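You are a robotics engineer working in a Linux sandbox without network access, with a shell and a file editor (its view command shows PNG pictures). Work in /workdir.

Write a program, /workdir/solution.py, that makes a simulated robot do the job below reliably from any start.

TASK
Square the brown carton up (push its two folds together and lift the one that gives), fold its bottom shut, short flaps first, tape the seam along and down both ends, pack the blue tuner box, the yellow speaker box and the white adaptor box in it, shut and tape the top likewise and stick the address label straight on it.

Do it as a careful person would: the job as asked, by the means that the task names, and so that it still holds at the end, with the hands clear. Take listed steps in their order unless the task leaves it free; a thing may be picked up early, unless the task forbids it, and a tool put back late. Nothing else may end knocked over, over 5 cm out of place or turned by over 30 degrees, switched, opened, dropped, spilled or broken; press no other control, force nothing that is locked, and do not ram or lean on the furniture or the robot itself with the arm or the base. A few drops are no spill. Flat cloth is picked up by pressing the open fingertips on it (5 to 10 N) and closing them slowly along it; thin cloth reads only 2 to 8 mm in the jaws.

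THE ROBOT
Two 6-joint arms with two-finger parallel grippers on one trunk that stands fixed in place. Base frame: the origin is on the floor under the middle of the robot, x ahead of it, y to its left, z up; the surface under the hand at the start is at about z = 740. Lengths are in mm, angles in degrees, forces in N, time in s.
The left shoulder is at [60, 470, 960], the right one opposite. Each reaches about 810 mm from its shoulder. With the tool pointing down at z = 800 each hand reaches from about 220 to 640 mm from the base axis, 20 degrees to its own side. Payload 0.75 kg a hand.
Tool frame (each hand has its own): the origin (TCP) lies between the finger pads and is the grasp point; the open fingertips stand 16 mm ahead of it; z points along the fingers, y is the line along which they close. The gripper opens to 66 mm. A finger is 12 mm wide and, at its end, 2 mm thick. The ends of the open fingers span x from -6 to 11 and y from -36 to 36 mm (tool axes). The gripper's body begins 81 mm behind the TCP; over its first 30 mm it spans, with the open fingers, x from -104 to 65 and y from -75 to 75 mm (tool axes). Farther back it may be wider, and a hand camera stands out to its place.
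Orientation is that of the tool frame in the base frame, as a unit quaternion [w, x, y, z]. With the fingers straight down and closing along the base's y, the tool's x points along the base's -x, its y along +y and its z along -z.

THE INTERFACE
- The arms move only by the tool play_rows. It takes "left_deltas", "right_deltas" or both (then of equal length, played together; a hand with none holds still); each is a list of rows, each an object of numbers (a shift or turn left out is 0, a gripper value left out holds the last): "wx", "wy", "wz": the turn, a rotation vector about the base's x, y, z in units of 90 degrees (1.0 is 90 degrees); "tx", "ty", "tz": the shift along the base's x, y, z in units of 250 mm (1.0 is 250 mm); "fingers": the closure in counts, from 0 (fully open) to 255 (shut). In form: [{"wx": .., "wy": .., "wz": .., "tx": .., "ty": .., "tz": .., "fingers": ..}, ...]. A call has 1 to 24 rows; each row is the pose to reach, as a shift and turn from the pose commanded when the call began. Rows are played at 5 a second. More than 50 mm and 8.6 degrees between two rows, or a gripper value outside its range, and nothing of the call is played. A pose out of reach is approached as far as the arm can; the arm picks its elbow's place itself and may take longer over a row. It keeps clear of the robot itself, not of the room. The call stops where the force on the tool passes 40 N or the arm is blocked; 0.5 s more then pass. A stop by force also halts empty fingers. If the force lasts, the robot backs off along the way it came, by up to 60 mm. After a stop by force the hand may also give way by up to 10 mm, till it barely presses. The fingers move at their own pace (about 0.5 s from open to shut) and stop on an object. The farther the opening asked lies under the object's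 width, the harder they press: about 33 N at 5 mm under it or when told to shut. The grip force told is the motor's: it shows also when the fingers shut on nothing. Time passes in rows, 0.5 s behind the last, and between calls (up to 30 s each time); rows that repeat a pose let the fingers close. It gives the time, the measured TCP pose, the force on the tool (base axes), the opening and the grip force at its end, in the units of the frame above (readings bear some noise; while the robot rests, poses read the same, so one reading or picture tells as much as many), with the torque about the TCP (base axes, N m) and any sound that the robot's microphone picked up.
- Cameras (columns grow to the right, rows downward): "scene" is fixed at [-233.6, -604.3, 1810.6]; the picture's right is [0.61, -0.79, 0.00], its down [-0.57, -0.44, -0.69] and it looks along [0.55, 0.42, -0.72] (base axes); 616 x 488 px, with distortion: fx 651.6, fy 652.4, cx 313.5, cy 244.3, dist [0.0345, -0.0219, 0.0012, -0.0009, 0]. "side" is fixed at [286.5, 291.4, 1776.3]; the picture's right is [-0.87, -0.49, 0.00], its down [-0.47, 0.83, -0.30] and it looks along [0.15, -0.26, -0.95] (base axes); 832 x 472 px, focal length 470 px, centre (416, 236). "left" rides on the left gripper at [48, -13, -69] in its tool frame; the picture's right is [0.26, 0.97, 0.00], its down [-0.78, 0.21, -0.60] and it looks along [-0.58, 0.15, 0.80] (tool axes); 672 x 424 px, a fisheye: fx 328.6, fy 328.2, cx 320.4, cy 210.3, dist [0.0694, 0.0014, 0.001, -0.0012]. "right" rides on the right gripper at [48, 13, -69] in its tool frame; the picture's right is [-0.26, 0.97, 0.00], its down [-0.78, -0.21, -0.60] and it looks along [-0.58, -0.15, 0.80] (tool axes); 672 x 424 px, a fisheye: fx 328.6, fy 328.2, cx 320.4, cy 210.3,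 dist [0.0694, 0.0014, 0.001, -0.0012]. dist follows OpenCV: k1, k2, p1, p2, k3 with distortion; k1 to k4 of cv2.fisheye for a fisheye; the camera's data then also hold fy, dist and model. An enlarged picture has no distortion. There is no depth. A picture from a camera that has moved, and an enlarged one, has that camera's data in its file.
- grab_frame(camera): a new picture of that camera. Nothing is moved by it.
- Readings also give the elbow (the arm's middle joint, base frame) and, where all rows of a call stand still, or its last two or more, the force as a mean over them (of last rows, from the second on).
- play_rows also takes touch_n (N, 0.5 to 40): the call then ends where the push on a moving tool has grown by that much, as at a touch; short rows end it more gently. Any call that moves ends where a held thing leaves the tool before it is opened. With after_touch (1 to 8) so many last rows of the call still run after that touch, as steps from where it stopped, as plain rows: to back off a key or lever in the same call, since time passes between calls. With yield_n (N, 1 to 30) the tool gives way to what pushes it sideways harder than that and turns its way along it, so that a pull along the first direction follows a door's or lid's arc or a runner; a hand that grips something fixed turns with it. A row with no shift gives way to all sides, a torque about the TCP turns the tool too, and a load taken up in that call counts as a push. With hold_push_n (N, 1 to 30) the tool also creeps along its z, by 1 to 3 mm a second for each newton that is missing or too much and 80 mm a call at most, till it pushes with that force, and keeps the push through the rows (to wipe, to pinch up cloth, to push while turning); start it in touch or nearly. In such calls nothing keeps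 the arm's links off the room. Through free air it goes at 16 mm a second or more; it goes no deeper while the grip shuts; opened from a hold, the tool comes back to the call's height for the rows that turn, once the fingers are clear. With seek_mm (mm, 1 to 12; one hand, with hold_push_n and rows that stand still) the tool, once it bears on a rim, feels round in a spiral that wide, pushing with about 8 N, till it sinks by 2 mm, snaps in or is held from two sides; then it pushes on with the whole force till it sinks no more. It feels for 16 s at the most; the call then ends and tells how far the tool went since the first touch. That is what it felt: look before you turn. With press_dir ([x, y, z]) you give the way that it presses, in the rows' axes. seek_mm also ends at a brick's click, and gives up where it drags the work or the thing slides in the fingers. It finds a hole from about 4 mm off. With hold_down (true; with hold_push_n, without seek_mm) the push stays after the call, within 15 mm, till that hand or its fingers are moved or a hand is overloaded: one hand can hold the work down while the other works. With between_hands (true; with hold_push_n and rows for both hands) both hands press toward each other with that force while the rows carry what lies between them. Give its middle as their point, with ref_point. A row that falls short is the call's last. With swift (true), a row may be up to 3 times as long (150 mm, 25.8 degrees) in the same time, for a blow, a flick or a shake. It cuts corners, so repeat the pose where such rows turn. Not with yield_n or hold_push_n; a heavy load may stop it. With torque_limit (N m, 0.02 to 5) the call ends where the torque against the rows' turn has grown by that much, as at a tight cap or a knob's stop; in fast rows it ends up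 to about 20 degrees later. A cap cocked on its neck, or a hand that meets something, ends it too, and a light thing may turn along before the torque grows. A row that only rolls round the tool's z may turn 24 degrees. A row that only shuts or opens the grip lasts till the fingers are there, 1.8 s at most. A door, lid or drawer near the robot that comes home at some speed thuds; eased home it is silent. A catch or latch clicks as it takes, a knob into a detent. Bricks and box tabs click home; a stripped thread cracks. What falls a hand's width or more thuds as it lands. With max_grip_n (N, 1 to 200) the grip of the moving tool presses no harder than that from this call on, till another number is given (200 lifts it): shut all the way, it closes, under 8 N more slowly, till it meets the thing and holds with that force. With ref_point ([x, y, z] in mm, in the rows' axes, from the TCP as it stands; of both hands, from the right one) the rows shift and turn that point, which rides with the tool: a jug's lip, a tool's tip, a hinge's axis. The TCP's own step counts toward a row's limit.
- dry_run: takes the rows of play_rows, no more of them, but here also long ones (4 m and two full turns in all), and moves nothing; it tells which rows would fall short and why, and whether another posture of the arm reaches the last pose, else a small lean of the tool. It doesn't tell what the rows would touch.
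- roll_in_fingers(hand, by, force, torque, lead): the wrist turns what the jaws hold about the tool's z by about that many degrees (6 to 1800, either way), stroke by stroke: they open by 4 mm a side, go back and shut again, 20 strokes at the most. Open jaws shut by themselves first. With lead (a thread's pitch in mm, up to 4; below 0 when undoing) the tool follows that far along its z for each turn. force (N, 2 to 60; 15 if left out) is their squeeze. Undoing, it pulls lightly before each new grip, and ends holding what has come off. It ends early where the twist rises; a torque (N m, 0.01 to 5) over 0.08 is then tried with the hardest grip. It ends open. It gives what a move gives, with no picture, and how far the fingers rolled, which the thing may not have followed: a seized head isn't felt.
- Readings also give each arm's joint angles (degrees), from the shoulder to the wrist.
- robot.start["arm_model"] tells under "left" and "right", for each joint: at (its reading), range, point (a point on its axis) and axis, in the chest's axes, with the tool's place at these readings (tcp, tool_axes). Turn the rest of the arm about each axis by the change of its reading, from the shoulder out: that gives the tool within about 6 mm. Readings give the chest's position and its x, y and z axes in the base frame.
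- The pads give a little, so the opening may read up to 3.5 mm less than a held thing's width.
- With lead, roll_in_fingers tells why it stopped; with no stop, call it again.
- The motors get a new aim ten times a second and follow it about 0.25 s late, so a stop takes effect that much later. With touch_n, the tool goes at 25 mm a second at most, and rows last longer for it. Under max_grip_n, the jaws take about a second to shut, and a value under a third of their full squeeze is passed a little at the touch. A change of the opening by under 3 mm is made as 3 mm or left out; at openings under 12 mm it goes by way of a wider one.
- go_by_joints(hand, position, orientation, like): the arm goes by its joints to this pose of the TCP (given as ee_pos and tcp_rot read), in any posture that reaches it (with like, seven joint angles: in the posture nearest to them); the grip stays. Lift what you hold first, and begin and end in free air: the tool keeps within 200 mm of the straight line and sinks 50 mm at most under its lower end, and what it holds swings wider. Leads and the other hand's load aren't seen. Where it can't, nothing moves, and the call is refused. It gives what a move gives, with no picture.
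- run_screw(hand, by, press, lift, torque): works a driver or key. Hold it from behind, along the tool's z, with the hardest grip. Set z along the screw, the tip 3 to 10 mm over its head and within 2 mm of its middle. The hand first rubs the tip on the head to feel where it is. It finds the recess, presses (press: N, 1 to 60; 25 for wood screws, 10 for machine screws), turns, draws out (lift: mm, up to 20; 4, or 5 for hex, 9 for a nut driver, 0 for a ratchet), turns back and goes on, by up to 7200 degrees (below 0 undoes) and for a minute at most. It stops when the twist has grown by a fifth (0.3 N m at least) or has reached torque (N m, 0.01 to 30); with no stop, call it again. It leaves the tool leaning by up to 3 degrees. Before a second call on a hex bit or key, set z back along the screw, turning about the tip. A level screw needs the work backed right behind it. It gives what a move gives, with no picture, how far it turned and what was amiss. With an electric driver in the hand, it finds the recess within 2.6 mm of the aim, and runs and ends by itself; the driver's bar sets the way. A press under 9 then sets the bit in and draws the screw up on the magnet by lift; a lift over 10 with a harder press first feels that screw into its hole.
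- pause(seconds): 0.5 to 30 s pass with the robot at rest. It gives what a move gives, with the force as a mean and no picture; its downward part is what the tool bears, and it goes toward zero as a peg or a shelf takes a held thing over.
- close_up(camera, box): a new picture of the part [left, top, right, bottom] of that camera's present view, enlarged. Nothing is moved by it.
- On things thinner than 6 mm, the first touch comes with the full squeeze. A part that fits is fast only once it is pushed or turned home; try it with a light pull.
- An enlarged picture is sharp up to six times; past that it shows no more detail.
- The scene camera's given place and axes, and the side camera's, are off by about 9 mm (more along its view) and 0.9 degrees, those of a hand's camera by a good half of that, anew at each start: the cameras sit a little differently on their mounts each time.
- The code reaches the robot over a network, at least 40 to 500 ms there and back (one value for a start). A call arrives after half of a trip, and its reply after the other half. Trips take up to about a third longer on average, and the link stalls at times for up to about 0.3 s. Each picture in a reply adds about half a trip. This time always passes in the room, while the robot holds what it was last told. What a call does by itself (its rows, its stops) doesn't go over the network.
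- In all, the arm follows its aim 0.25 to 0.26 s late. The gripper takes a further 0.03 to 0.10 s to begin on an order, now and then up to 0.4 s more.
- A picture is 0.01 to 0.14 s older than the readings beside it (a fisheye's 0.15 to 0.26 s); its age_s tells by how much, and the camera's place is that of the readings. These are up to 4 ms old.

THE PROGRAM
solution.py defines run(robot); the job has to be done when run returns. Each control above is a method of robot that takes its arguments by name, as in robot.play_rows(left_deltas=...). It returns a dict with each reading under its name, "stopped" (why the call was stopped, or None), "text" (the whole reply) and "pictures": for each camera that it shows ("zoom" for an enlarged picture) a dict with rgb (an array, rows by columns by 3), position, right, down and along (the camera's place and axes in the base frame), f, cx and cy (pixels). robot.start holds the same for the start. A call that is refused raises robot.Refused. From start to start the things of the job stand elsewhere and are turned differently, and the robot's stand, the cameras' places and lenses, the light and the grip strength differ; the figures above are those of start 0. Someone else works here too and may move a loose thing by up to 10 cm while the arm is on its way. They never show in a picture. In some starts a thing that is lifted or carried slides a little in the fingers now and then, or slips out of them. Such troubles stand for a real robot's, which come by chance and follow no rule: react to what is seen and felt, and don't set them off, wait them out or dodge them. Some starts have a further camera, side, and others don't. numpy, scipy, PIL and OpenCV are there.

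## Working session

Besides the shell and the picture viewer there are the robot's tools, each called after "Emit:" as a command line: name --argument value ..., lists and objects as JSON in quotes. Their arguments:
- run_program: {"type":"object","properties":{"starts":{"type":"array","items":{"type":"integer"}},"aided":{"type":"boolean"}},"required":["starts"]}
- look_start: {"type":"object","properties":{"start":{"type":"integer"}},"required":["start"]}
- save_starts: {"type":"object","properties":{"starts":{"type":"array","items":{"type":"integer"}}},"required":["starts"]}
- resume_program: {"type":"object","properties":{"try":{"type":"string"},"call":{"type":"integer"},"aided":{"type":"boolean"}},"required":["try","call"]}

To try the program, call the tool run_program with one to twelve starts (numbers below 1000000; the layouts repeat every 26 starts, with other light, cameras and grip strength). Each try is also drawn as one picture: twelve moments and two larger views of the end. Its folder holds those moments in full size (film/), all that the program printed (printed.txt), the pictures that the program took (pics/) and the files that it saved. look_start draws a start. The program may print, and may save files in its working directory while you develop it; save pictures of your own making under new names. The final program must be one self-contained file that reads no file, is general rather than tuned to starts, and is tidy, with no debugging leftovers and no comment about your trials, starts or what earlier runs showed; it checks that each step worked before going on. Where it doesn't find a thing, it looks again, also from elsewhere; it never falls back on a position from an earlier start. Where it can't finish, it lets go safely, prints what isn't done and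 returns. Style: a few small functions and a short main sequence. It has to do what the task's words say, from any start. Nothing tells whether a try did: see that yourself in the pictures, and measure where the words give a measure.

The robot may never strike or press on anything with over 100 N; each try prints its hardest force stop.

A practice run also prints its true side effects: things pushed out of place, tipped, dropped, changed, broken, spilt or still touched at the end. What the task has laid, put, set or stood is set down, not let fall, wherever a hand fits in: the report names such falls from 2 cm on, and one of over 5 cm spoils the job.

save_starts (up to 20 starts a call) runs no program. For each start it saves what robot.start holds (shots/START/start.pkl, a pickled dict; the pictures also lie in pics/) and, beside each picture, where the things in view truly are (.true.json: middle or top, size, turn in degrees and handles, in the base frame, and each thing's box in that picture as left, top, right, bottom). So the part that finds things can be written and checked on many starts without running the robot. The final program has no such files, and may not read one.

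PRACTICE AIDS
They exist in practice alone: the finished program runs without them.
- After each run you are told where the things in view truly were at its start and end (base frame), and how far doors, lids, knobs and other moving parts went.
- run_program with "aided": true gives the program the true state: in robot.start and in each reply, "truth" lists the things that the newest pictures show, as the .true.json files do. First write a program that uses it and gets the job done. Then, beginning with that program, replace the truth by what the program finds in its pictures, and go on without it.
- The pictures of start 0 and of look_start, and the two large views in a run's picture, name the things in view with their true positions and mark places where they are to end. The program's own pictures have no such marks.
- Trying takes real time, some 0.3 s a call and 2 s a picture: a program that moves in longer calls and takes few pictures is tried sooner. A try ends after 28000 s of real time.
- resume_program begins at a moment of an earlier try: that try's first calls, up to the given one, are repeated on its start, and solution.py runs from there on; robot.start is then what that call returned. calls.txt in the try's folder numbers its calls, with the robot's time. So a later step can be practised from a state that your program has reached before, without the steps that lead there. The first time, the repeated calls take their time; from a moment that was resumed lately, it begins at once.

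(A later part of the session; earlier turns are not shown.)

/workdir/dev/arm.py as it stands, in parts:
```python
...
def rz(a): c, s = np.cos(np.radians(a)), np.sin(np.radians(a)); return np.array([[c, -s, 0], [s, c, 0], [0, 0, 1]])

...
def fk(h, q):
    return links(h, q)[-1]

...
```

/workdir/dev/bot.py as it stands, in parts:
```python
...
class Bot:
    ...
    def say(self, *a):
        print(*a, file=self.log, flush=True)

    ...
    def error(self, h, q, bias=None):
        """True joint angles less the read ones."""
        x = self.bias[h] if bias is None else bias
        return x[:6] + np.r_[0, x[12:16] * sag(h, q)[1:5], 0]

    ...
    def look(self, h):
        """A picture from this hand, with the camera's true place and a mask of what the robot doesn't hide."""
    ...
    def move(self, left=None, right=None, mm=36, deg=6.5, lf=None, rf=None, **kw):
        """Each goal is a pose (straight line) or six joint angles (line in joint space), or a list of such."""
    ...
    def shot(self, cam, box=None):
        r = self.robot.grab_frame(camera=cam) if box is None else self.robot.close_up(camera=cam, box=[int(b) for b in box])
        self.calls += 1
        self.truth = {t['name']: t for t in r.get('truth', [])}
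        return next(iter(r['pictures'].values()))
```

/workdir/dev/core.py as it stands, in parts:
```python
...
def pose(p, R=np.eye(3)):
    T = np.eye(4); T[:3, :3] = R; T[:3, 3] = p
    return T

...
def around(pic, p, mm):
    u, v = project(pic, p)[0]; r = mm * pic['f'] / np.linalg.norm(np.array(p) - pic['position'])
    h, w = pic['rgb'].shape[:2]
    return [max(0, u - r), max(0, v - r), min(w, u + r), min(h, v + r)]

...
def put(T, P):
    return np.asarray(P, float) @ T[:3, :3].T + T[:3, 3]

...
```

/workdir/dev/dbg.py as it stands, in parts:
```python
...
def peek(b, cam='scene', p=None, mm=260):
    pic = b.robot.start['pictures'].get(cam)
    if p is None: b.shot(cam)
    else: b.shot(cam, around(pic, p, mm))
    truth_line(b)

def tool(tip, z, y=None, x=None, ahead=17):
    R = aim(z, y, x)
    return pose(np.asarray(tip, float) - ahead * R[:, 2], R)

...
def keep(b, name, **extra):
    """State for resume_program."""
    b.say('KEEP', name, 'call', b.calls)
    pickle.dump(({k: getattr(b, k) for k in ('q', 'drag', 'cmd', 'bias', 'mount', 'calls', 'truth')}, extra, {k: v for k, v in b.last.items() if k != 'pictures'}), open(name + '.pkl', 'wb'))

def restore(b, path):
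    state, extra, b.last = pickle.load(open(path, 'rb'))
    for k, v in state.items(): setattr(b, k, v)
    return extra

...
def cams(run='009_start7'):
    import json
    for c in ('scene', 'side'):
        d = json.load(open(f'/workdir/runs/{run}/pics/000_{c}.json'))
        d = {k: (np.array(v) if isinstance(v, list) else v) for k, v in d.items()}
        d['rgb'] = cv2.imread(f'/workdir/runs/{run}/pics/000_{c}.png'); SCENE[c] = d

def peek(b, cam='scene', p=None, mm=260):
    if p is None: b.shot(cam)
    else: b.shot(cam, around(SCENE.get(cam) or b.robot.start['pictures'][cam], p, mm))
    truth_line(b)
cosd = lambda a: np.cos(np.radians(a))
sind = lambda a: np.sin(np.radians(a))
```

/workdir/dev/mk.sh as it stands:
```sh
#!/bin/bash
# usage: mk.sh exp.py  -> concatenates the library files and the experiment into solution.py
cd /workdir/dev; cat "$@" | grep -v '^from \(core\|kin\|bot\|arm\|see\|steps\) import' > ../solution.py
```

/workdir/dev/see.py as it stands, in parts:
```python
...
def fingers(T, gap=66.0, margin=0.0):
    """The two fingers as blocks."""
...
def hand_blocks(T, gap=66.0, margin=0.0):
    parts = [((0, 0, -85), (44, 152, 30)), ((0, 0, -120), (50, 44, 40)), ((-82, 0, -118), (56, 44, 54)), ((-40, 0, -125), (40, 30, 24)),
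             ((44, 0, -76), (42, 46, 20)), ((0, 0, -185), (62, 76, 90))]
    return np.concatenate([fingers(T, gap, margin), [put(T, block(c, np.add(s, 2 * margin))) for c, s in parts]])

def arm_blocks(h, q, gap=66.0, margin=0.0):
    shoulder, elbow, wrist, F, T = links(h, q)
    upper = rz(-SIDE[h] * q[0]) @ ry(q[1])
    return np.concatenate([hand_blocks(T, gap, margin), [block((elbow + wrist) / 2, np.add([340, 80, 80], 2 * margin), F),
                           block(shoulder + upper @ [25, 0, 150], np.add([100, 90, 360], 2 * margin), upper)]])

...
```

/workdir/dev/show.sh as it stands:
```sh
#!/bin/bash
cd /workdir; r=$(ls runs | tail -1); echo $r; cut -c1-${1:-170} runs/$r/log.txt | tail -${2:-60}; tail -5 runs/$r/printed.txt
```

View /workdir/start0/pics/000_scene.png

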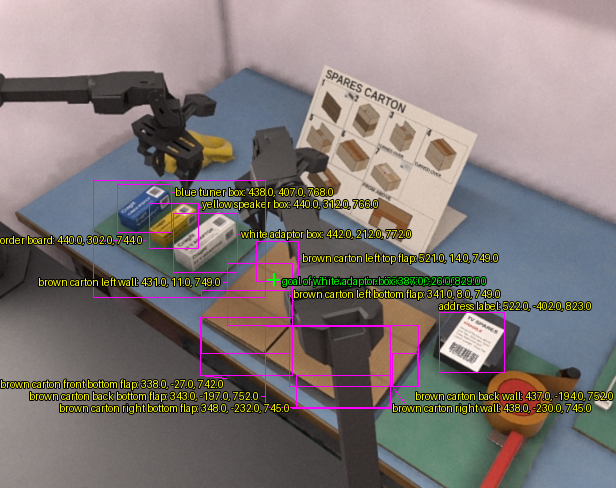

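```bash
cd /workdir; python3 -c "
import json
d=json.load(open('shots/7/pics/000_scene.true.json'))
for t in (d if isinstance(d,list) else d.get('things',d)): print(t)
"; ls runs/010_start7 runs/010_start7/pics runs/010_start7/film; cat runs/010_start7/log.txt | cut -c1-200 | tail -50; nproc; python3 -c "import mujoco; print(mujoco.__version__)"
```

```text
{'name': 'brown carton', 'centre': [391.0, 70.0, 742.0], 'size': [240.0, 101.0, 4.0], 'yaw': -90.0, 'tilt': 0, 'foot_top_z': [740.0, 744.0]}
{'name': 'blue tuner box', 'centre': [547.0, 318.0, 768.0], 'size': [120.0, 50.0, 40.0], 'yaw': -86.0, 'tilt': 0, 'foot_top_z': [748.0, 788.0], 'box': [227, 168, 277, 210]}
{'name': 'brown carton inside', 'top': [346.0, 70.0, 829.0], 'size': [228.0, 158.0], 'yaw': -90.0}
{'name': 'yellow speaker box', 'centre': [452.0, 317.0, 766.0], 'size': [110.0, 42.0, 36.0], 'yaw': -89.0, 'tilt': 0, 'foot_top_z': [748.0, 784.0], 'box': [200, 187, 244, 226]}
{'name': 'white adaptor box', 'centre': [352.0, 316.0, 772.0], 'size': [140.0, 54.0, 48.0], 'yaw': -92.0, 'tilt': 0, 'foot_top_z': [748.0, 796.0], 'box': [159, 197, 216, 252]}
{'name': 'address label', 'centre': [513.0, -354.0, 823.0], 'size': [76.0, 114.0, 0.0], 'yaw': -95.0, 'tilt': 0, 'foot_top_z': [822.0, 824.0], 'box': [440, 306, 514, 363]}
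{'name': 'brown carton back wall', 'centre': [391.0, -100.0, 752.0], 'moves': 'turns', 'axis': [-1.0, -0.01, 0.0], 'pivot': [392.0, -220.0, 750.0], 'now': 178.0, 'shut_open': [90.0, 0.0], 'box': [270, 277, 393, 355]}
{'name': 'brown carton back bottom flap', 'centre': [298.0, -100.0, 752.0], 'handles': [[263.0, -140.0, 751.0]], 'moves': 'turns', 'axis': [0.01, -1.0, 0.0], 'pivot': [341.0, -100.0, 752.0], 'now': 0.1, 'shut_open': [90.0, 0.0], 'box': [239, 301, 338, 395]}
{'name': 'brown carton right wall', 'centre': [392.0, -135.0, 745.0], 'moves': 'turns', 'axis': [-1.0, -0.01, 0.0], 'pivot': [391.0, -50.0, 744.0], 'now': 2.0, 'shut_open': [90.0, 0.0], 'box': [374, 340, 391, 357]}
{'name': 'brown carton right bottom flap', 'centre': [302.0, -136.0, 745.0], 'handles': [[267.0, -108.0, 744.0]], 'moves': 'turns', 'axis': [-0.01, 1.0, -0.03], 'pivot': [345.0, -135.0, 745.0], 'now': -0.1, 'shut_open': [90.0, 0.0], 'box': [266, 347, 338, 395]}
{'name': 'brown carton back top flap', 'centre': [485.0, -99.0, 752.0], 'handles': [[520.0, -99.0, 751.0]], 'moves': 'turns', 'axis': [-0.01, 1.0, 0.0], 'pivot': [442.0, -100.0, 752.0], 'now': 0.1, 'shut_open': [90.0, 0.0], 'box': [372, 293, 419, 337]}
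{'name': 'order board', 'centre': [442.0, 317.0, 744.0], 'size': [220.0, 340.0, 8.0], 'yaw': -89.0, 'tilt': 0, 'foot_top_z': [740.0, 748.0], 'box': [132, 166, 287, 275]}
{'name': 'brown carton right top flap', 'centre': [482.0, -135.0, 745.0], 'handles': [[516.0, -134.0, 745.0]], 'moves': 'turns', 'axis': [0.01, -1.0, 0.03], 'pivot': [438.0, -135.0, 745.0], 'now': -0.1, 'shut_open': [90.0, 0.0], 'box': [392, 316, 417, 338]}
{'name': 'brown carton front bottom flap', 'centre': [297.0, 69.0, 742.0], 'handles': [[262.0, 108.0, 742.0]], 'moves': 'turns', 'axis': [-0.01, 1.0, 0.0], 'pivot': [340.0, 70.0, 742.0], 'now': -0.0, 'shut_open': [90.0, 0.0], 'box': [188, 283, 270, 345]}
{'name': 'brown carton left wall', 'centre': [390.0, 105.0, 749.0], 'moves': 'turns', 'axis': [-1.0, -0.01, 0.0], 'pivot': [391.0, 20.0, 750.0], 'now': 2.0, 'shut_open': [90.0, 0.0], 'box': [220, 241, 304, 300]}
{'name': 'brown carton left bottom flap', 'centre': [300.0, 105.0, 749.0], 'handles': [[266.0, 77.0, 749.0]], 'moves': 'turns', 'axis': [0.01, -1.0, 0.03], 'pivot': [344.0, 105.0, 749.0], 'now': 0.1, 'shut_open': [90.0, 0.0], 'box': [190, 261, 271, 322]}
runs/010_start7:
calls.txt
film
film.png
half.pkl
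log.txt
pics
printed.txt
solution.py

runs/010_start7/film:
00_0s.png
01_5s.png
02_11s.png
03_27s.png
04_35s.png
05_41s.png
06_51s.png
07_57s.png
08_62s.png
09_74s.png
10_80s.png
11_81s.png

runs/010_start7/pics:
042_right.json
042_right.png
047_zoom.json
047_zoom.png
050_zoom.json
050_zoom.png
052_zoom.json
052_zoom.png
055_zoom.json
055_zoom.png
057_zoom.json
057_zoom.png
060_zoom.json
060_zoom.png
  #34 t=62 l [388. 205. 828.] err [-2.4  0.2  0.6] [ 0.  -0.1 -0.4] F [-7.  6.  1.] gap 66.0 q [ 39.  25. 102.  -0.  53. 129.]  
  #34 t=62 r [ 378. -245.  826.] err [-2.  -0.3  0.3] [0. 0. 0.] F [-7. -4.  3.] gap 0.0 q [ 26.  17. 119.  29.  39. -86.]  
  #35 t=64 l [392. 202. 773.] err [ 2.2 -2.9  1.2] [-0.5 -0.2  0.1] F [ 2. -2.  4.] gap 66.0 q [ 39.  32. 102.   0.  45. 129.]  
  #35 t=64 r [ 381. -243.  771.] err [0.9 1.8 0.5] [ 0.3 -0.2  0.3] F [1. 0. 4.] gap 0.0 q [ 26.  26. 119.  37.  31. -95.]  
  #36 t=66 l [391. 204. 762.] err [ 0.7 -0.7  8.1] [-0.5 -0.3 -0.1] F [-4.  2. 18.] gap 66.0 q [ 39.  33. 103.   0.  43. 128.]  
  #36 t=66 r [ 381. -245.  757.] err [ 1.1 -0.4  4.4] [-0.  -0.3 -0.2] F [-6. -6. 16.] gap 0.0 q [ 26.  28. 119.  39.  29. -97.]  
   TRUTH C [391.0, 70.0, 742.0] yaw -90.0 tilt 0 lw=2 rw=2 ltf=0 lbf=0 rbf=-0 bw=178 rtf=-0 ftf=-0
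  #38 t=69 l [391. 201. 756.] err [ 1.4  8.5 -0.3] [ 0.8  0.5 -0.4] F [-10.  15.   8.] gap 66.0 q [ 39.  35. 101.  -0.  45. 129.]  
  #38 t=69 r [ 386. -223.  757.] err [  6.1 -12.7   2.3] [-0.8 -0.2 -1.2] F [ -8. -21.  14.] gap 0.0 q [ 29.  29. 116.  35.  29. -90.]  
   TRUTH C [391.0, 74.0, 742.0] yaw -90.0 tilt 0 rw=2 lw=2 rbf=-0 bw=178 ltf=0 lbf=0 rtf=-0 bbf=0 ftf=0
  #40 t=72 l [392. 202. 755.] err [ 1.7  9.4 -0.7] [ 1.1  0.4 -0.5] F [-9. 16.  8.] gap 66.0 q [ 39.  35. 101.  -1.  45. 129.]  
  #40 t=72 r [ 385. -223.  769.] err [  5.6 -17.7 -10.4] [-1.8  0.2 -1. ] F [ 10. -12.  -7.] gap 0.0 q [ 27.  28. 117.  44.  31. -99.]  
   TRUTH C [391.0, 74.0, 745.0] yaw -90.0 tilt 2 rw=2 lw=2 rbf=-0 bw=178 ltf=0 lbf=0 rtf=-0 bbf=0 ftf=0
  #42 t=74 l [393. 203. 756.] err [ 2.8 10.2 -0.3] [ 1.2  0.3 -0.4] F [-7. 16. 11.] gap 66.0 q [ 39.  35. 101.  -1.  45. 129.]  
  #42 t=74 r [ 387. -220.  802.] err [  7.1 -20.6  -9. ] [-2.2  0.1 -1.2] F [  8. -18.  -4.] gap 0.0 q [  24.   24.  119.   55.   36. -110.]  
   TRUTH C [392.0, 76.0, 756.0] yaw -90.0 tilt 7 lw=2 rw=2 rbf=-0 ltf=0 lbf=0 bw=178 rtf=-0 bbf=0 ftf=0
  #44 t=77 l [395. 208. 755.] err [ 4.7 14.7 -1. ] [1.7 0.5 0.4] F [-7. 18. 14.] gap 66.0 q [ 39.  35. 101.  -1.  45. 130.]  
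  #44 t=77 r [ 395. -210.  842.] err [ 15.  -26.2  -4.2] [-2.3 -0.7 -2.8] F [  8. -28.   1.] gap 0.0 q [  21.   20.  120.   67.   41. -120.]  
   TRUTH C [396.0, 81.0, 768.0] yaw -89.0 tilt 13 lw=2 rw=2 ltf=0 rbf=-0 lbf=0 bw=178 rtf=-0 ftf=0 fbf=0
  #46 t=80 l [397. 212. 755.] err [ 6.6 18.9 -1. ] [2.1 0.6 1.3] F [-2.  2.  1.] gap 66.0 q [ 38.  35. 101.  -2.  46. 131.] stopped in row 7 (right hand): the force on the tool passed its limit at 40 
  #46 t=80 r [ 406. -200.  869.] err [ 26.3 -40.8  -5. ] [-2.9 -0.8 -5.1] F [-0. -1. -0.] gap 0.0 q [  19.   20.  121.   79.   47. -129.] stopped in row 7 (right hand): the force on the tool passed it
   TRUTH C [401.0, 87.0, 776.0] yaw -88.0 tilt 17 lw=2 rw=2 ltf=0 lbf=0 rbf=-0 bw=178 rtf=-0 ftf=0 fbf=0
KEEP half call 47
2
3.10.0
```

```bash
cd /workdir/dev; cat > fake.py <<'EOF'
"""Offline check of solution.py: follows the rows exactly, no physics. usage: fake.py [state.pkl]"""
import sys, os, pickle, importlib.util, numpy as np
os.makedirs('/tmp/fake', exist_ok=True); os.chdir('/tmp/fake')
spec = importlib.util.spec_from_file_location('sol', '/workdir/solution.py'); S = importlib.util.module_from_spec(spec); spec.loader.exec_module(S)
start = pickle.load(open('/workdir/shots/7/start.pkl', 'rb'))
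class Fake:
    class Refused(Exception): pass
    def __init__(s): s.start = start
    def grab_frame(s, camera): return {'pictures': {camera: start['pictures'].get(camera, start['pictures']['scene'])}}
    def close_up(s, camera, box): return s.grab_frame(camera)
    def pause(s, seconds): return s.bot.last
fake = Fake()
def play(self, paths, fingers={}, free=False, **kw):
    fake.bot = self; self.calls += 1; last = dict(self.last); msg = ''
    for h, path in paths.items():
        self.q[h] = q = path[-1]
        last[h + '_joint angles'] = np.insert(q - self.error(h, q), 2, 0)
        if fingers.get(h) is not None: last[h + '_finger_gap'] = 66 * (1 - fingers[h] / 255)
        low = min(S.hand_blocks(S.fk(h, p), last[h + '_finger_gap'])[2:, :, 2].min() for p in path)
        msg += ' %s q %s low %.0f' % (h[0], q.round(), low - 740)
    last['stopped'] = None; self.last = last
    self.say('  #%d n=%d' % (self.calls, len(path)) + msg)
    return True
S.Bot.play = play
S.Bot.say = lambda self, *a: print(*a)
S.peek = lambda *a, **k: None
S.keep = lambda *a, **k: None
S.run(fake)
EOF
cat > e7.py <<'EOF'
def run(robot):
    b = Bot(robot); C = restore(b, '/workdir/runs/009_start7/cal.pkl')['C']; cams()
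    G = C @ pose([0, 0, -89]); R = C[:3, :3]
    P = lambda *p: put(G, p); V = lambda *v: R @ np.array(v, float)
    b.move(right=tool(P(-30, -330, 60), V(0.3, 0.8, -0.5), x=V(0, 0, 1)), rf=0, free=1)
    b.move(right=tool(P(-60, -330, 20), V(0.5, 0.8, -0.45), x=V(0, 0, 1)), rf=0, free=1)
EOF
./mk.sh core.py arm.py see.py bot.py steps.py dbg.py e7.py; python3 fake.py
```

```text
  #34 n=19 r q [  9.  26. 144. 113.  55.  11.] low 20
  #35 n=2 r q [ 15.  42. 152. 141.  75. -10.] low -33
```

```bash
cd /workdir/dev; cat mont.py; python3 mont.py 010 'film/0[6-9]' 'film/1' -c 3 -s 0.6
```

```text
#!/usr/bin/env python3
"""mont.py RUN pattern... [-c cols] [-s scale] -> /tmp/m.png"""
import sys, glob, os
from PIL import Image, ImageDraw
a=sys.argv[1:]; cols=3; sc=1.0; out='/tmp/m.png'
if '-c' in a: i=a.index('-c'); cols=int(a[i+1]); del a[i:i+2]
if '-s' in a: i=a.index('-s'); sc=float(a[i+1]); del a[i:i+2]
if '-o' in a: i=a.index('-o'); out=a[i+1]; del a[i:i+2]
run=a[0]
if run=='last': d=sorted(glob.glob('/workdir/runs/*'),key=lambda p:(int(os.path.basename(p).split('_')[0]),os.path.getmtime(p)))[-1]
else: d=sorted(glob.glob(f'/workdir/runs/{run}*'))[-1]
fs=[]
for p in a[1:]:
    fs+=sorted(f for f in (glob.glob(f'{d}/pics/{p}*') or glob.glob(f'{d}/{p}*')) if f.endswith(('.png','.jpg')) and (not os.path.basename(f).startswith('000') or p.startswith('000')))
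ims=[Image.open(f).convert('RGB') for f in fs]
ims=[i.resize((int(i.size[0]*sc),int(i.size[1]*sc)),Image.LANCZOS) for i in ims]
W=max(i.size[0] for i in ims);H=max(i.size[1] for i in ims); cols=min(cols,len(ims))
o=Image.new('RGB',(W*cols,H*((len(ims)+cols-1)//cols)))
for k,(i,f) in enumerate(zip(ims,fs)):
    ImageDraw.Draw(i).text((3,3),os.path.basename(f)[:-4],fill=(0,255,0)); o.paste(i,((k%cols)*W,(k//cols)*H))
o.save(out); print(d,len(fs),o.size)
/workdir/runs/010_start7 6 (1152, 480)
```

```bash
cd /workdir/dev; cat > e7.py <<'EOF'
def run(robot):
    b = Bot(robot); C = restore(b, '/workdir/runs/009_start7/cal.pkl')['C']; cams()
    G = C @ pose([0, 0, -89]); R = C[:3, :3]
    P = lambda *p: put(G, p); V = lambda *v: R @ np.array(v, float)
    # left: leans toward the robot and a little to the left, thin way along y
    L = lambda y, z, a=25: tool(P(-10, y, z), V(0.25, -sind(a), -cosd(a)), y=V(0, 1, 0))
    Rr = lambda y, z, a=20: tool(P(0, y, z), V(0, sind(a), -cosd(a)), y=V(0, 1, 0))
    for al, a, zl, zr in ((30, 22, 0, 0), (30, 40, 0, 9), (30, 10, 0, 0)):
        b.move(left=L(132, 70, al), right=Rr(-305, 70, a), lf=255, rf=255, free=1)
        b.move(left=L(132, 15, al), right=Rr(-305, 15, a), mm=15, free=1)
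        b.move(left=L(132, zl - 2, al), right=Rr(-305, zr - 2 * (zr == 0), a), mm=5)
        b.move(left=L(120, zl - 1, al), right=Rr(-290, zr, a), mm=5)
        v = b.look('right'); b.shot('right', around(v, P(0, -290, 8), 25))
        v = b.look('left'); b.shot('left', around(v, P(-10, 120, 4), 25))
        for k, up in ((20, 0), (26, 8), (28, 20), (30, 35)):
            if not b.move(left=L(120 - k, zl - 2, al), right=Rr(-290 + k, zr + up, a), mm=4): break
            peek(b, 'side', P(0, -80, 50), 300)
        b.move(left=L(120, 0, al), right=Rr(-290, 8, a), mm=8)
        b.move(left=L(132, 8, al), right=Rr(-305, 8, a), mm=8)
EOF
sed -i 's/s.append(.%s=%.1f. % (\(.*\)$/s.append("%s=%.1f" % (\1/' dbg.py; ./mk.sh core.py arm.py see.py bot.py steps.py dbg.py e7.py; python3 fake.py | head -12
```

```text
  #34 n=8 l q [ 31.  15. 129.  66.  18. -34.] low 102 r q [ 25.  19. 117.  32.  39.   1.] low 122
  #35 n=4 l q [ 31.  25. 129.  98.  17. -67.] low 47 r q [ 25.  27. 117.  40.  32.  -8.] low 67
  #36 n=4 l q [ 31.  28. 129. 107.  18. -77.] low 30 r q [ 25.  30. 117.  42.  30. -11.] low 50
  #37 n=4 l q [ 33.  29. 127. 107.  17. -74.] low 30 r q [ 27.  30. 116.  41.  30.  -8.] low 51
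  #42 n=6 l q [ 36.  30. 125. 106.  15. -71.] low 30 r q [ 30.  31. 113.  40.  30.  -4.] low 52
  #43 n=3 l q [ 37.  30. 124. 105.  15. -69.] low 30 r q [ 31.  30. 113.  39.  31.  -2.] low 55
  #44 n=4 l q [ 37.  30. 124. 105.  14. -69.] low 30 r q [ 31.  29. 113.  37.  33.   1.] low 63
  #45 n=4 l q [ 37.  30. 123. 105.  14. -68.] low 30 r q [ 31.  27. 112.  35.  34.   4.] low 76
  #46 n=6 l q [ 33.  28. 127. 106.  17. -74.] low 30 r q [ 27.  29. 116.  40.  31.  -7.] low 60
  #47 n=2 l q [ 31.  26. 129. 102.  17. -71.] low 36 r q [ 25.  28. 117.  41.  31.  -9.] low 60
  #48 n=3 l q [ 31.  15. 129.  66.  18. -34.] low 60 r q [ 16.  21. 122.  63.  44. -34.] low 70
  #49 n=4 l q [ 31.  25. 129.  98.  17. -67.] low 47 r q [ 16.  31. 122.  73.  40. -47.] low 33
```

Emit:
resume_program --try "009_start7" --call 33 --aided true

```text
start 7: the program ran to its end; ended at 107 s after 33 calls; force stops 10, the hardest at 40 N; side effects: order adaptor is still touched; picture: runs/012_start7/film.png
truly, at the start (base frame, mm): brown carton middle [391.0, 70.0, 742.0], turned -90.0 degrees; blue tuner box middle [547.0, 318.0, 768.0], turned -86.0 degrees; brown carton inside top [346.0, 70.0, 829.0], turned -90.0 degrees; yellow speaker box middle [452.0, 317.0, 766.0], turned -89.0 degrees; white adaptor box middle [352.0, 316.0, 772.0], turned -92.0 degrees; address label middle [513.0, -354.0, 823.0], turned -95.0 degrees; brown carton back wall middle [391.0, -100.0, 752.0], turned to 178.0 degrees (shut 90.0, open 0.0); brown carton back bottom flap middle [298.0, -100.0, 752.0], turned to 0.1 degrees (shut 90.0, open 0.0); brown carton right wall middle [392.0, -135.0, 745.0], turned to 2.0 degrees (shut 90.0, open 0.0); brown carton right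 bottom flap middle [302.0, -136.0, 745.0], turned to -0.1 degrees (shut 90.0, open 0.0); brown carton back top flap middle [485.0, -99.0, 752.0], turned to 0.1 degrees (shut 90.0, open 0.0); order board middle [442.0, 317.0, 744.0], turned -89.0 degrees; brown carton right top flap middle [482.0, -135.0, 745.0], turned to -0.1 degrees (shut 90.0, open 0.0); brown carton front bottom flap middle [297.0, 69.0, 742.0], turned to -0.0 degrees (shut 90.0, open 0.0); brown carton left wall middle [390.0, 105.0, 749.0], turned to 2.0 degrees (shut 90.0, open 0.0); brown carton left bottom flap middle [300.0, 105.0, 749.0], turned to 0.1 degrees (shut 90.0, open 0.0)
truly, at the end (base frame, mm): brown carton middle [390.0, 81.0, 742.0], turned -89.0 degrees; blue tuner box middle [547.0, 318.0, 768.0], turned -86.0 degrees; brown carton inside top [346.0, 80.0, 828.0], turned -89.0 degrees; yellow speaker box middle [452.0, 318.0, 766.0], turned -89.0 degrees; white adaptor box middle [353.0, 323.0, 772.0], turned -93.0 degrees; address label middle [513.0, -354.0, 823.0], turned -95.0 degrees; brown carton left wall middle [390.0, 116.0, 749.0], turned to 2.0 degrees (shut 90.0, open 0.0); brown carton right wall middle [392.0, -124.0, 745.0], turned to 2.0 degrees (shut 90.0, open 0.0); brown carton left bottom flap middle [300.0, 115.0, 749.0], turned to 0.1 degrees (shut 90.0, open 0.0); order board middle [443.0, 317.0, 744.0], turned -89.0 degrees; brown carton left top flap middle [480.0, 117.0, 749.0], turned to 0.1 degrees (shut 90.0, open 0.0); brown carton back wall middle [392.0, -89.0, 752.0], turned to 178.0 degrees (shut 90.0, open 0.0); brown carton right bottom flap middle [302.0, -125.0, 745.0], turned to -0.0 degrees (shut 90.0, open 0.0); brown carton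 front bottom flap middle [296.0, 80.0, 742.0], turned to 0.0 degrees (shut 90.0, open 0.0); brown carton front top flap middle [484.0, 82.0, 742.0], turned to -0.0 degrees (shut 90.0, open 0.0); brown carton back top flap middle [486.0, -88.0, 752.0], turned to 0.1 degrees (shut 90.0, open 0.0)
truly, parts that move: brown carton back wall turns from 90 (shut) to 0 (open) degrees: 178 at the start, 178 to 178 on the way, 178 at the end; brown carton back bottom flap turns from 90 (shut) to 0 (open) degrees: 0.1 at the start, 0.1 to 0.1 on the way, 0.1 at the end; brown carton right wall turns from 90 (shut) to 0 (open) degrees: 2 at the start, 2 to 2 on the way, 2 at the end; brown carton right bottom flap turns from 90 (shut) to 0 (open) degrees: -0.1 at the start, -0.1 to -0 on the way, -0 at the end; brown carton back top flap turns from 90 (shut) to 0 (open) degrees: 0.1 at the start, 0.1 to 0.1 on the way, 0.1 at the end; brown carton right top flap turns from 90 (shut) to 0 (open) degrees: -0.1 at the start, -0.1 to -0.1 on the way, -0.1 at the end; brown carton front bottom flap turns from 90 (shut) to 0 (open) degrees: -0 at the start, -0 to -0 on the way, 0 at the end; brown carton left wall turns from 90 (shut) to 0 (open) degrees: 2 at the start, 2 to 2 on the way, 2 at the end
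```

```bash
cd /workdir/dev; ./show.sh 125 70 | cut -c1-125; ls ../runs/012_start7/pics | grep png; python3 mont.py last '0' -c 4 -s 0.55
```

```text
012_start7
  #34 t=61 l [375. 210. 825.] err [-0.6 -1.4  1.1] [ 0.1 -0.  -0. ] F [2. 1. 4.] gap 0.0 q [ 31.  15. 129.  65.  18. -33.]  
  #34 t=61 r [ 387. -241.  826.] err [-2.9 -0.6  0.2] [-0.2  0.2 -0.2] F [-6. -3.  3.] gap 0.0 q [ 25.  18. 117.  32.  39.   
  #35 t=63 l [376. 206. 777.] err [-0.1 -5.   8.1] [-1.1 -0.4  0. ] F [-7. -1. 17.] gap 0.0 q [ 32.  24. 129.  98.  17. -67.]
  #35 t=63 r [ 392. -239.  772.] err [2.3 1.6 0.9] [ 0.4 -0.4  0.4] F [3. 1. 3.] gap 0.0 q [ 25.  27. 117.  40.  32.  -9.]  
  #36 t=64 l [379. 197. 777.] err [  3.3 -14.   25.2] [-2.9 -0.5  0.7] F [-0. -5.  5.] gap 8.1 q [ 32.  25. 128. 103.  18. -7
  #36 t=64 r [ 389. -241.  760.] err [-0.6 -0.6  6.6] [-0.1  0.2 -0.2] F [ 1.  1. -5.] gap 0.0 q [ 25.  29. 117.  41.  31. -1
  #37 t=67 l [386. 200. 773.] err [10.   1.  19.5] [-0.7 -2.1  1.3] F [ 1. -2.  5.] gap 0.0 q [ 33.  26. 127. 106.  16. -73.]
  #37 t=67 r [ 395. -222.  767.] err [ 5.3  3.3 11.7] [ 0.9 -1.2 -0.1] F [0. 1. 1.] gap 0.0 q [ 27.  29. 115.  42.  31.  -8.]
  #42 t=72 l [386. 184. 773.] err [ 9.6  5.1 21. ] [-1.  -2.3  0.9] F [-3.  2.  8.] gap 0.0 q [ 35.  26. 126. 106.  15. -71.]
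  #42 t=72 r [ 396. -205.  765.] err [6.2 0.3 9.1] [ 0.4 -1.6  0. ] F [ 6.  3. -3.] gap 0.0 q [ 30.  30. 113.  40.  30.  -4.]
  #43 t=74 l [383. 186. 775.] err [  7.4 -13.4  20.3] [-2.1 -2.3 -0.6] F [-0. -8. 20.] gap 0.0 q [ 34.  26. 126. 106.  17. -7
  #43 t=74 r [ 394. -224.  771.] err [4.2 1.  7.7] [ 1.  -1.  -0.1] F [ 9.  6. -7.] gap 0.0 q [ 27.  28. 116.  41.  31.  -8.]
  #44 t=76 l [381. 202. 774.] err [ 5.1 -8.8 11.6] [-1.3 -1.1 -0.4] F [ 6. -8. -3.] gap 0.0 q [ 32.  25. 128. 101.  18. -70.]
  #44 t=76 r [ 394. -239.  773.] err [4.5 1.8 9.1] [ 0.9 -1.  -0.3] F [ 7.  5. -7.] gap 0.0 q [ 25.  27. 117.  41.  32. -10.]
  #45 t=77 l [377. 210. 830.] err [ 1.2 -1.2  5.3] [-0.3 -0.7 -0.1] F [ 0.  0. -5.] gap 0.0 q [ 31.  14. 129.  66.  18. -34.]
  #45 t=77 r [ 395. -243.  831.] err [5.1 1.8 7.8] [ 0.6 -1.  -0.5] F [ 8.  3. -6.] gap 0.0 q [ 16.  21. 122.  64.  44. -34.]
  #46 t=79 l [379. 208. 777.] err [ 3.3 -3.   7.2] [-0.9 -0.5  0.2] F [-6.  1. 12.] gap 0.0 q [ 31.  24. 129.  98.  17. -66.]
  #46 t=79 r [ 389. -247.  773.] err [-0.2 -1.9  5.3] [ 0.4 -0.  -0.1] F [-5. -2.  5.] gap 0.0 q [ 16.  30. 122.  72.  41. -4
  #47 t=80 l [379. 206. 773.] err [ 2.7 -5.1 21.2] [-1.3 -0.1  0.3] F [-0. -2.  2.] gap 0.0 q [ 31.  25. 128.  99.  18. -68.]
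  #47 t=80 r [ 388. -247.  765.] err [-1.3 -2.   2.9] [-0.1  0.5 -0.4] F [ 1.  2. -3.] gap 0.0 q [ 16.  31. 122.  73.  40. -4
  #48 t=82 l [384. 202. 774.] err [ 8.2  2.5 21.1] [-1.5 -1.8  0.6] F [-3.  3.  7.] gap 0.0 q [ 32.  25. 128. 105.  17. -73.]
  #48 t=82 r [ 395. -236.  769.] err [ 5.4 -6.3  7.2] [ 0.5 -1.1 -0.1] F [ 5.  2. -0.] gap 0.0 q [ 17.  31. 121.  74.  40. -4
  #53 t=87 l [386. 187. 775.] err [ 9.6  7.4 22.7] [-1.8 -2.   0.8] F [ 1. -1. -1.] gap 0.0 q [ 34.  26. 126. 105.  16. -71.]
  #53 t=87 r [ 394. -220.  771.] err [ 4.3 -9.5  8.7] [ 0.7 -1.3 -0. ] F [ 2.  2. -1.] gap 0.0 q [ 20.  31. 120.  76.  39. -4
  #54 t=89 l [386. 191. 776.] err [10.  -8.  21.5] [-2.  -2.4  0.4] F [-0.  2.  3.] gap 0.0 q [ 33.  26. 127. 106.  17. -74.]
  #54 t=89 r [ 393. -227.  769.] err [3.5 3.3 7.9] [ 0.4 -1.   0. ] F [-4. -2. -0.] gap 0.0 q [ 19.  31. 120.  75.  39. -47.]
  #55 t=90 l [379. 202. 773.] err [ 3.3 -9.5 11.1] [-1.2 -1.  -0.7] F [ 2. -7.  3.] gap 0.0 q [ 32.  25. 128. 101.  18. -70.]
  #55 t=90 r [ 395. -242.  767.] err [5.6 2.9 5.7] [ 0.2 -1.4  0.2] F [ 4.  2. -0.] gap 0.0 q [ 17.  31. 121.  74.  40. -49.]
  #56 t=92 l [379. 208. 829.] err [ 2.8 -2.7  4.7] [-0.4 -0.6 -0.2] F [-0. -0. -6.] gap 0.0 q [ 31.  15. 128.  66.  19. -34.]
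  #56 t=92 r [ 396. -235.  833.] err [6.3 2.5 6. ] [ 0.8 -0.8  0.6] F [-0. -1. -6.] gap 0.0 q [ 31.  20. 110.  13.  45.  21.]
  #57 t=94 l [377. 210. 775.] err [ 1.  -1.   6.2] [-0.3 -0.3  0.3] F [-4.  2.  8.] gap 0.0 q [ 31.  24. 129.  97.  17. -66.]
  #57 t=94 r [ 390. -236.  776.] err [0.2 1.4 4. ] [-0.4 -0.5  0. ] F [3. 0. 4.] gap 0.0 q [ 31.  27. 112.  14.  36.  21.]  
  #58 t=96 l [381. 208. 773.] err [ 4.7 -3.2 21.2] [-1.5 -0.9  1. ] F [-14.   2.  30.] gap 0.0 q [ 31.  25. 129. 104.  18. -7
  #58 t=96 r [ 388. -237.  761.] err [-2.  -0.   6.6] [-0.3 -0.   0.3] F [ 0. -0. -3.] gap 0.0 q [ 31.  29. 113.  15.  34.  1
  #59 t=98 l [388. 201. 774.] err [11.8  1.6 20.5] [-1.2 -2.2  1.6] F [-4. -1.  9.] gap 0.0 q [ 32.  26. 127. 107.  16. -74.]
  #59 t=98 r [ 395. -219.  766.] err [5.3 3.1 9.3] [ 0.8 -1.1  0.1] F [-3. -1.  1.] gap 0.0 q [ 33.  30. 110.  15.  34.  21.]
  #64 t=104 l [389. 186. 773.] err [12.8  7.3 21.2] [-1.1 -2.5  1. ] F [-3.  0.  7.] gap 0.0 q [ 34.  26. 126. 106.  15. -72.
  #64 t=104 r [ 396. -203.  768.] err [ 6.2 -1.  11.3] [ 1.2 -1.5 -0.1] F [-2. -0.  0.] gap 0.0 q [ 35.  30. 108.  15.  35.  
  #65 t=105 l [386. 188. 774.] err [  9.9 -10.9  20.1] [-1.6 -2.7 -0.6] F [-1. -5. 20.] gap 0.0 q [ 34.  26. 126. 106.  16. -
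  #65 t=105 r [ 395. -220.  772.] err [5.1 2.2 7.1] [ 0.7 -1.  -0.2] F [ 7.  6. -6.] gap 0.0 q [ 33.  29. 110.  15.  35.  21.
  #66 t=106 l [383. 204. 775.] err [ 6.9 -7.  12.4] [-1.5 -1.6 -0.3] F [ 5. -8. -1.] gap 0.0 q [ 31.  25. 128. 102.  18. -72.
  #66 t=106 r [ 394. -235.  771.] err [4.5 1.8 6.6] [ 0.5 -0.9  0.1] F [ 8.  6. -5.] gap 0.0 q [ 31.  28. 112.  15.  35.  19.
043_right.png
049_right.png
050_zoom.png
052_left.png
053_zoom.png
063_right.png
064_zoom.png
065_left.png
066_zoom.png
077_right.png
078_zoom.png
079_left.png
080_zoom.png
/workdir/runs/012_start7 13 (1476, 1476)
```

View /tmp/m.png

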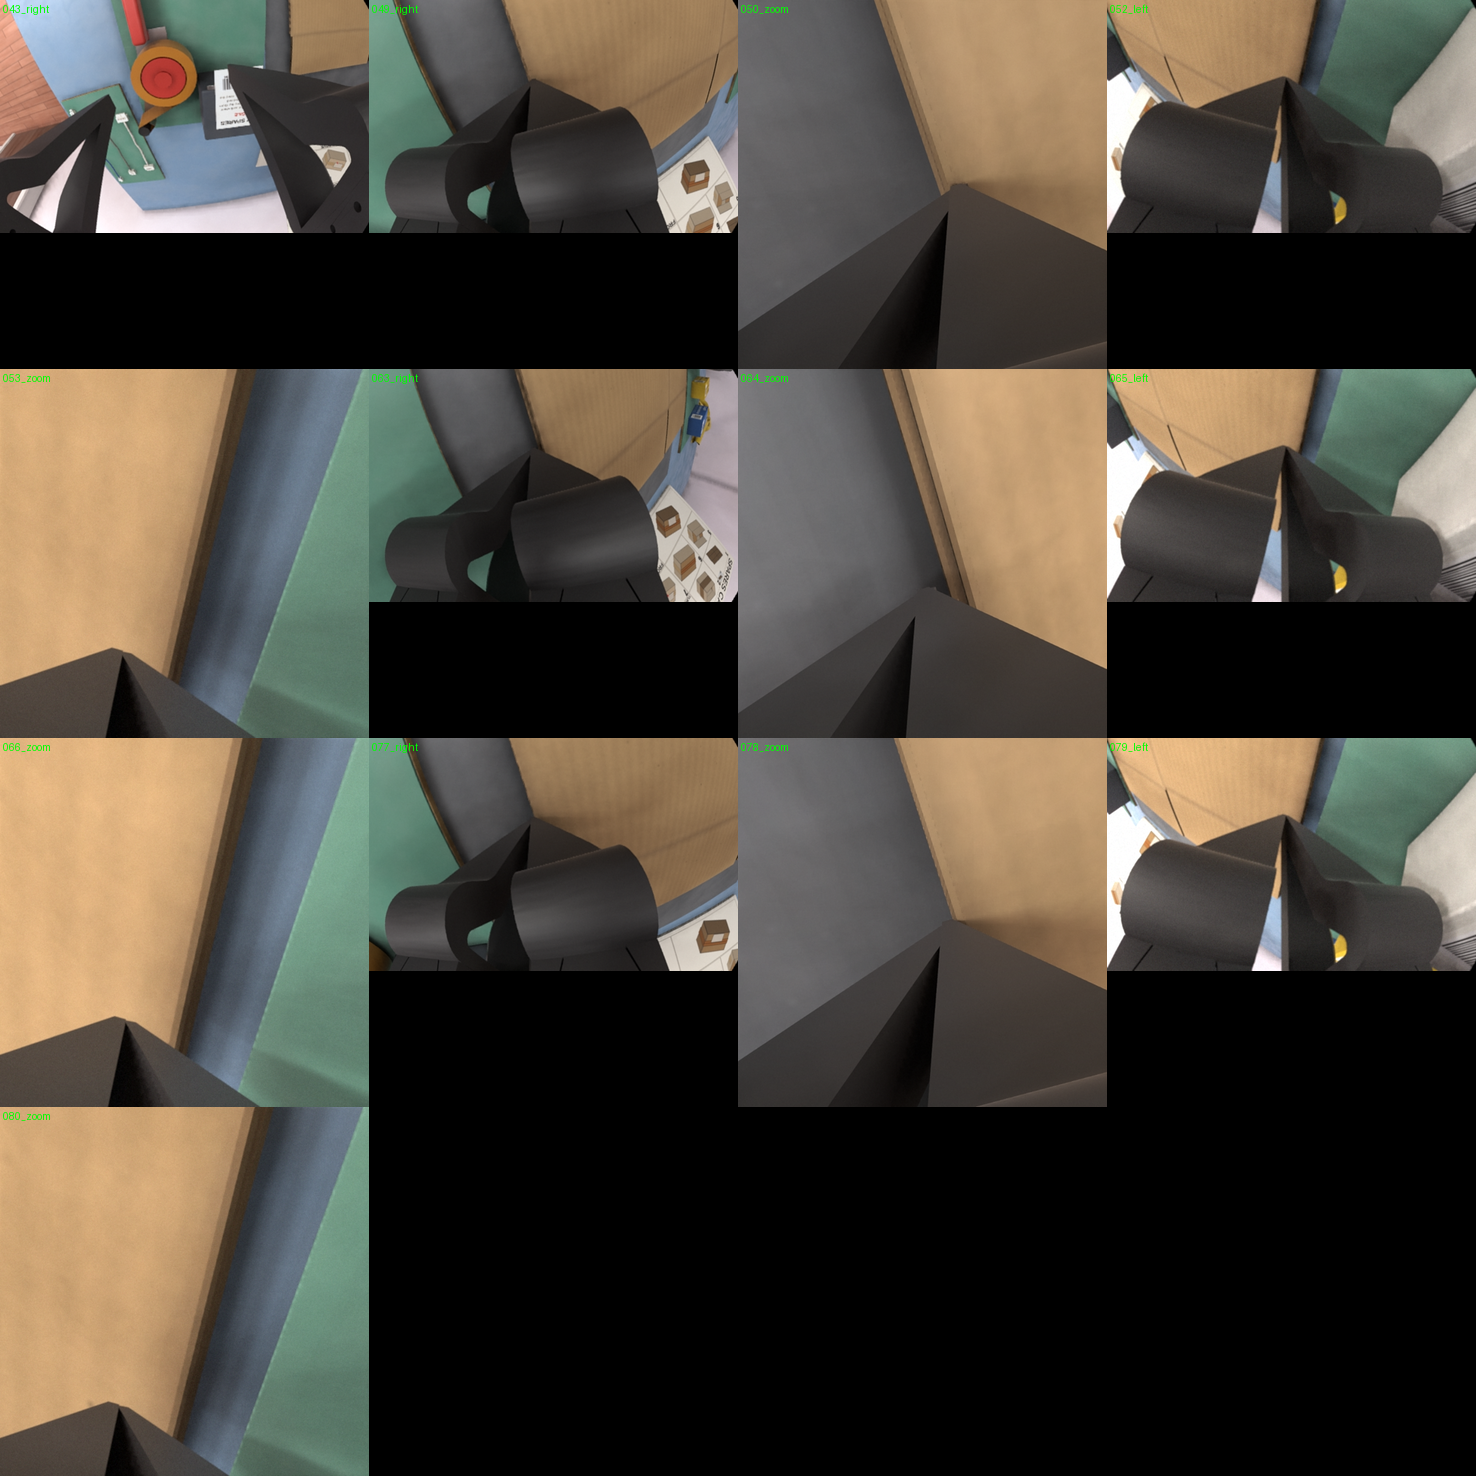

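```bash
cd /workdir/runs/012_start7/pics; python3 -c "
from PIL import Image, ImageEnhance
a=Image.open('064_zoom.png').crop((220,0,480,450)).resize((520,900),Image.LANCZOS); b=Image.open('066_zoom.png').crop((260,0,520,450)).resize((520,900),Image.LANCZOS)
o=Image.new('RGB',(1040,900)); o.paste(a,(0,0)); o.paste(b,(520,0)); ImageEnhance.Brightness(o).enhance(1.3).crop((0,0,1040,600)).save('/tmp/m.png')"
```

```text
(no output)
```

View /tmp/m.png

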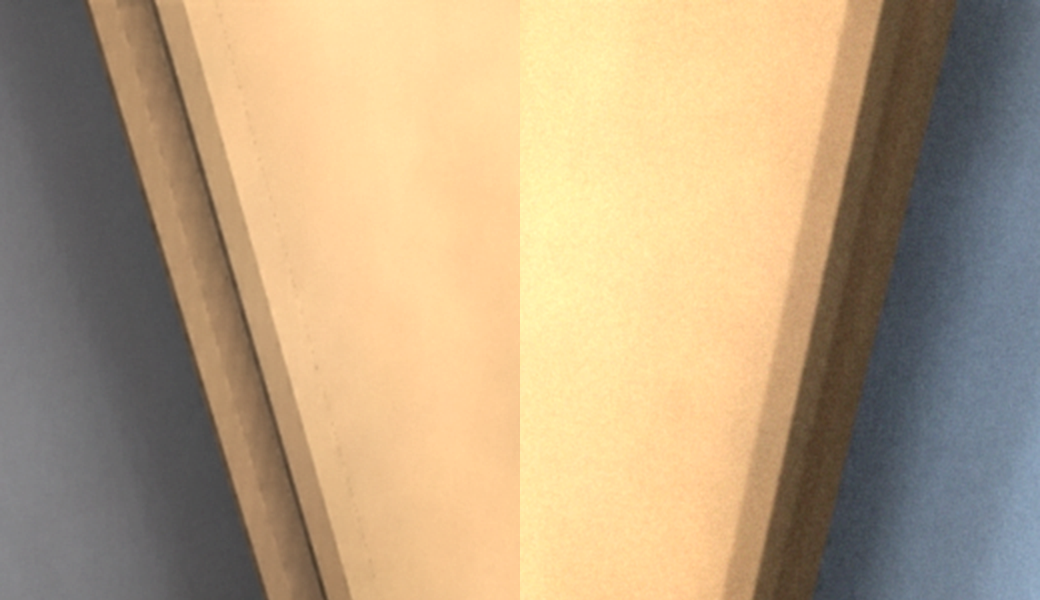

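```bash
cd /workdir/dev; python3 - <<'EOF'
import re
s=open('fake.py').read()
s=s.replace("""        low = min(S.hand_blocks(S.fk(h, p), last[h + '_finger_gap'])[2:, :, 2].min() for p in path)
        msg += ' %s q %s low %.0f' % (h[0], q.round(), low - 740)
""","""        P = np.concatenate([cloud(S.hand_blocks(S.fk(h, p), last[h + '_finger_gap'])) for p in path])
        low = min(S.hand_blocks(S.fk(h, p), last[h + '_finger_gap'])[2:, :, 2].min() for p in path)
        near = min((dist(P, *o), n) for n, o in OBST.items())
        msg += ' %s q %s low %.0f %s %.0f' % (h[0], q.round(), low - 740, near[1], near[0])
    if len(paths):
        A, B = (cloud(S.arm_blocks(h, self.q[h])) for h in S.SIDE)
        msg += ' | %.0f' % cKDTree(A).query(B)[0].min()
""")
s=s.replace("def play(", """from scipy.spatial import cKDTree
def cloud(blocks):
    t = np.linspace(0, 1, 8); w = np.array([[(a if i & 4 else 1 - a) * (b if i & 2 else 1 - b) * (c if i & 1 else 1 - c) for i in range(8)] for a in t for b in t for c in t if {a, b, c} & {0, 1}])
    return (w @ blocks).reshape(-1, 3)
def dist(P, c, size, yaw):
    d = np.abs((P - c) @ S.rz(yaw)) - np.array(size) / 2
    return (np.linalg.norm(np.maximum(d, 0), axis=1) + np.minimum(d.max(1), 0)).min()
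OBST = {'blue': ([547, 318, 768], [120, 50, 40], -86), 'yellow': ([452, 317, 766], [110, 42, 36], -89), 'white': ([352, 316, 772], [140, 54, 48], -92),
        'oboard': ([442, 317, 744], [220, 340, 8], -89), 'feeder': ([539, -356, 786], [118, 120, 75], -95)}
def play(""",1)
open('fake.py','w').write(s)
EOF
cat > e7.py <<'EOF'
def run(robot):
    b = Bot(robot); C = restore(b, '/workdir/runs/009_start7/cal.pkl')['C']; cams()
    G = C @ pose([0, 0, -89]); R = C[:3, :3]
    P = lambda *p: put(G, p); V = lambda *v: R @ np.array(v, float)
    L = lambda y, z, a=25: tool(P(5, y, z), V(0, -sind(a), -cosd(a)), x=V(0, 1, -1))
    Rr = lambda y, z, a=0: tool(P(0, y, z), V(0, sind(a), -cosd(a)), x=V(0, 1, 0))
    b.move(left=L(136, 70, 10), lf=255, free=1)
    b.move(left=L(132, 15, 10), mm=15, free=1)
    b.move(left=L(132, 2, 10), mm=5, free=1)
    b.move(left=L(80, 2, 10), mm=8)
    peek(b, 'side', P(0, -80, 50), 300)
    G = G @ pose([0, -50, 0])
    b.move(left=L(136, 10, 30), right=Rr(-308, 70), rf=255, free=1)
    b.move(left=L(136, 10, 30), right=Rr(-308, 15), mm=15, free=1)
    b.move(left=L(134, -2, 30), right=Rr(-308, 2), mm=5)
    b.move(left=L(128, -2, 30), right=Rr(-300, 2), mm=5)
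    v = b.look('right'); v = b.look('left')
    for k, up, a in ((10, 0, 0), (18, 3, 0), (22, 10, 0), (24, 20, 0), (24, 40, 5), (24, 70, 15)):
        if not b.move(left=L(128 - k, -2, 30), right=Rr(-300 + k, 2 + up, a), mm=4): break
        peek(b, 'side', P(0, -80, 50), 300)
    keep(b, 'half')
EOF
./mk.sh core.py arm.py see.py bot.py steps.py dbg.py e7.py; python3 fake.py
```

```text
  #34 n=14 l q [ 34.  23. 106.  12.  46. -64.] low 140 white 34 | 488
  #35 n=4 l q [ 34.  30. 107.  14.  38. -66.] low 85 oboard 6 | 496
  #36 n=3 l q [ 34.  32. 107.  14.  36. -67.] low 72 oboard -3 | 500
  #37 n=7 l q [ 40.  36.  99.  12.  39. -59.] low 72 oboard 2 | 450
  #38 n=14 l q [  31.   33.  110.   54.   32. -105.] low 49 white -5 r q [ 29.  19. 113.  -0.  49. 119.] low 153 feeder 75 | 338
  #39 n=4 l q [  31.   33.  110.   54.   32. -105.] low 49 white -5 r q [ 29.  26. 114.  -0.  40. 119.] low 98 feeder 25 | 340
  #40 n=3 l q [  32.   35.  110.   56.   31. -107.] low 37 white -5 r q [ 29.  28. 114.   0.  38. 119.] low 85 feeder 18 | 338
  #41 n=2 l q [  32.   35.  109.   56.   31. -106.] low 37 white -5 r q [ 30.  29. 113.  -0.  38. 120.] low 85 feeder 18 | 324
  #44 n=3 l q [  34.   36.  108.   55.   31. -104.] low 37 white -5 r q [ 31.  29. 112.   0.  39. 121.] low 85 feeder 19 | 305
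  #45 n=3 l q [  35.   37.  107.   54.   30. -102.] low 37 white 1 r q [ 32.  29. 111.   0.  40. 122.] low 86 feeder 20 | 288
  #46 n=3 l q [  35.   37.  106.   54.   30. -101.] low 37 white 8 r q [ 33.  29. 110.  -0.  41. 123.] low 90 feeder 24 | 280
  #47 n=3 l q [  35.   37.  106.   54.   30. -101.] low 37 white 11 r q [ 33.  27. 110.   0.  43. 123.] low 98 feeder 30 | 275
  #48 n=5 l q [  35.   37.  106.   54.   30. -101.] low 37 white 13 r q [ 31.  23. 112.   6.  42. 116.] low 109 feeder 37 | 282
  #49 n=8 l q [  35.   37.  106.   54.   30. -101.] low 37 white 13 r q [ 26.  18. 116.  20.  42. 101.] low 130 feeder 50 | 298
```

```bash
cd /workdir/dev; sed -i 's/tool(P(5, y, z), V(0, -sind/tool(P(18, y, z), V(0, -sind/; s/L(132, 2, 10)/L(129, 3, 10)/; s/L(136, 10, 30), right=Rr(-308, 70)/L(134, 25, 30), right=Rr(-308, 70)/' e7.py; ./mk.sh core.py arm.py see.py bot.py steps.py dbg.py e7.py; python3 fake.py | cut -c1-75 | head -9
```

```text
  #34 n=14 l q [ 33.  24. 104.  11.  47. -65.] low 140 white 41 | 488
  #35 n=4 l q [ 33.  32. 104.  13.  39. -67.] low 85 oboard 6 | 496
  #36 n=3 l q [ 34.  34. 104.  14.  38. -67.] low 73 oboard -2 | 496
  #37 n=7 l q [ 39.  37.  96.  12.  41. -60.] low 72 oboard 3 | 450
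  #38 n=14 l q [  31.   32.  107.   50.   34. -100.] low 64 white 12 r q [ 
  #39 n=4 l q [  30.   34.  107.   52.   33. -103.] low 49 white 8 r q [ 29
  #40 n=3 l q [  31.   36.  107.   54.   32. -105.] low 37 yellow 5 r q [ 2
  #41 n=2 l q [  31.   37.  106.   54.   32. -104.] low 37 yellow 7 r q [ 3
  #44 n=3 l q [  33.   37.  105.   53.   32. -102.] low 37 white 8 r q [ 31
```

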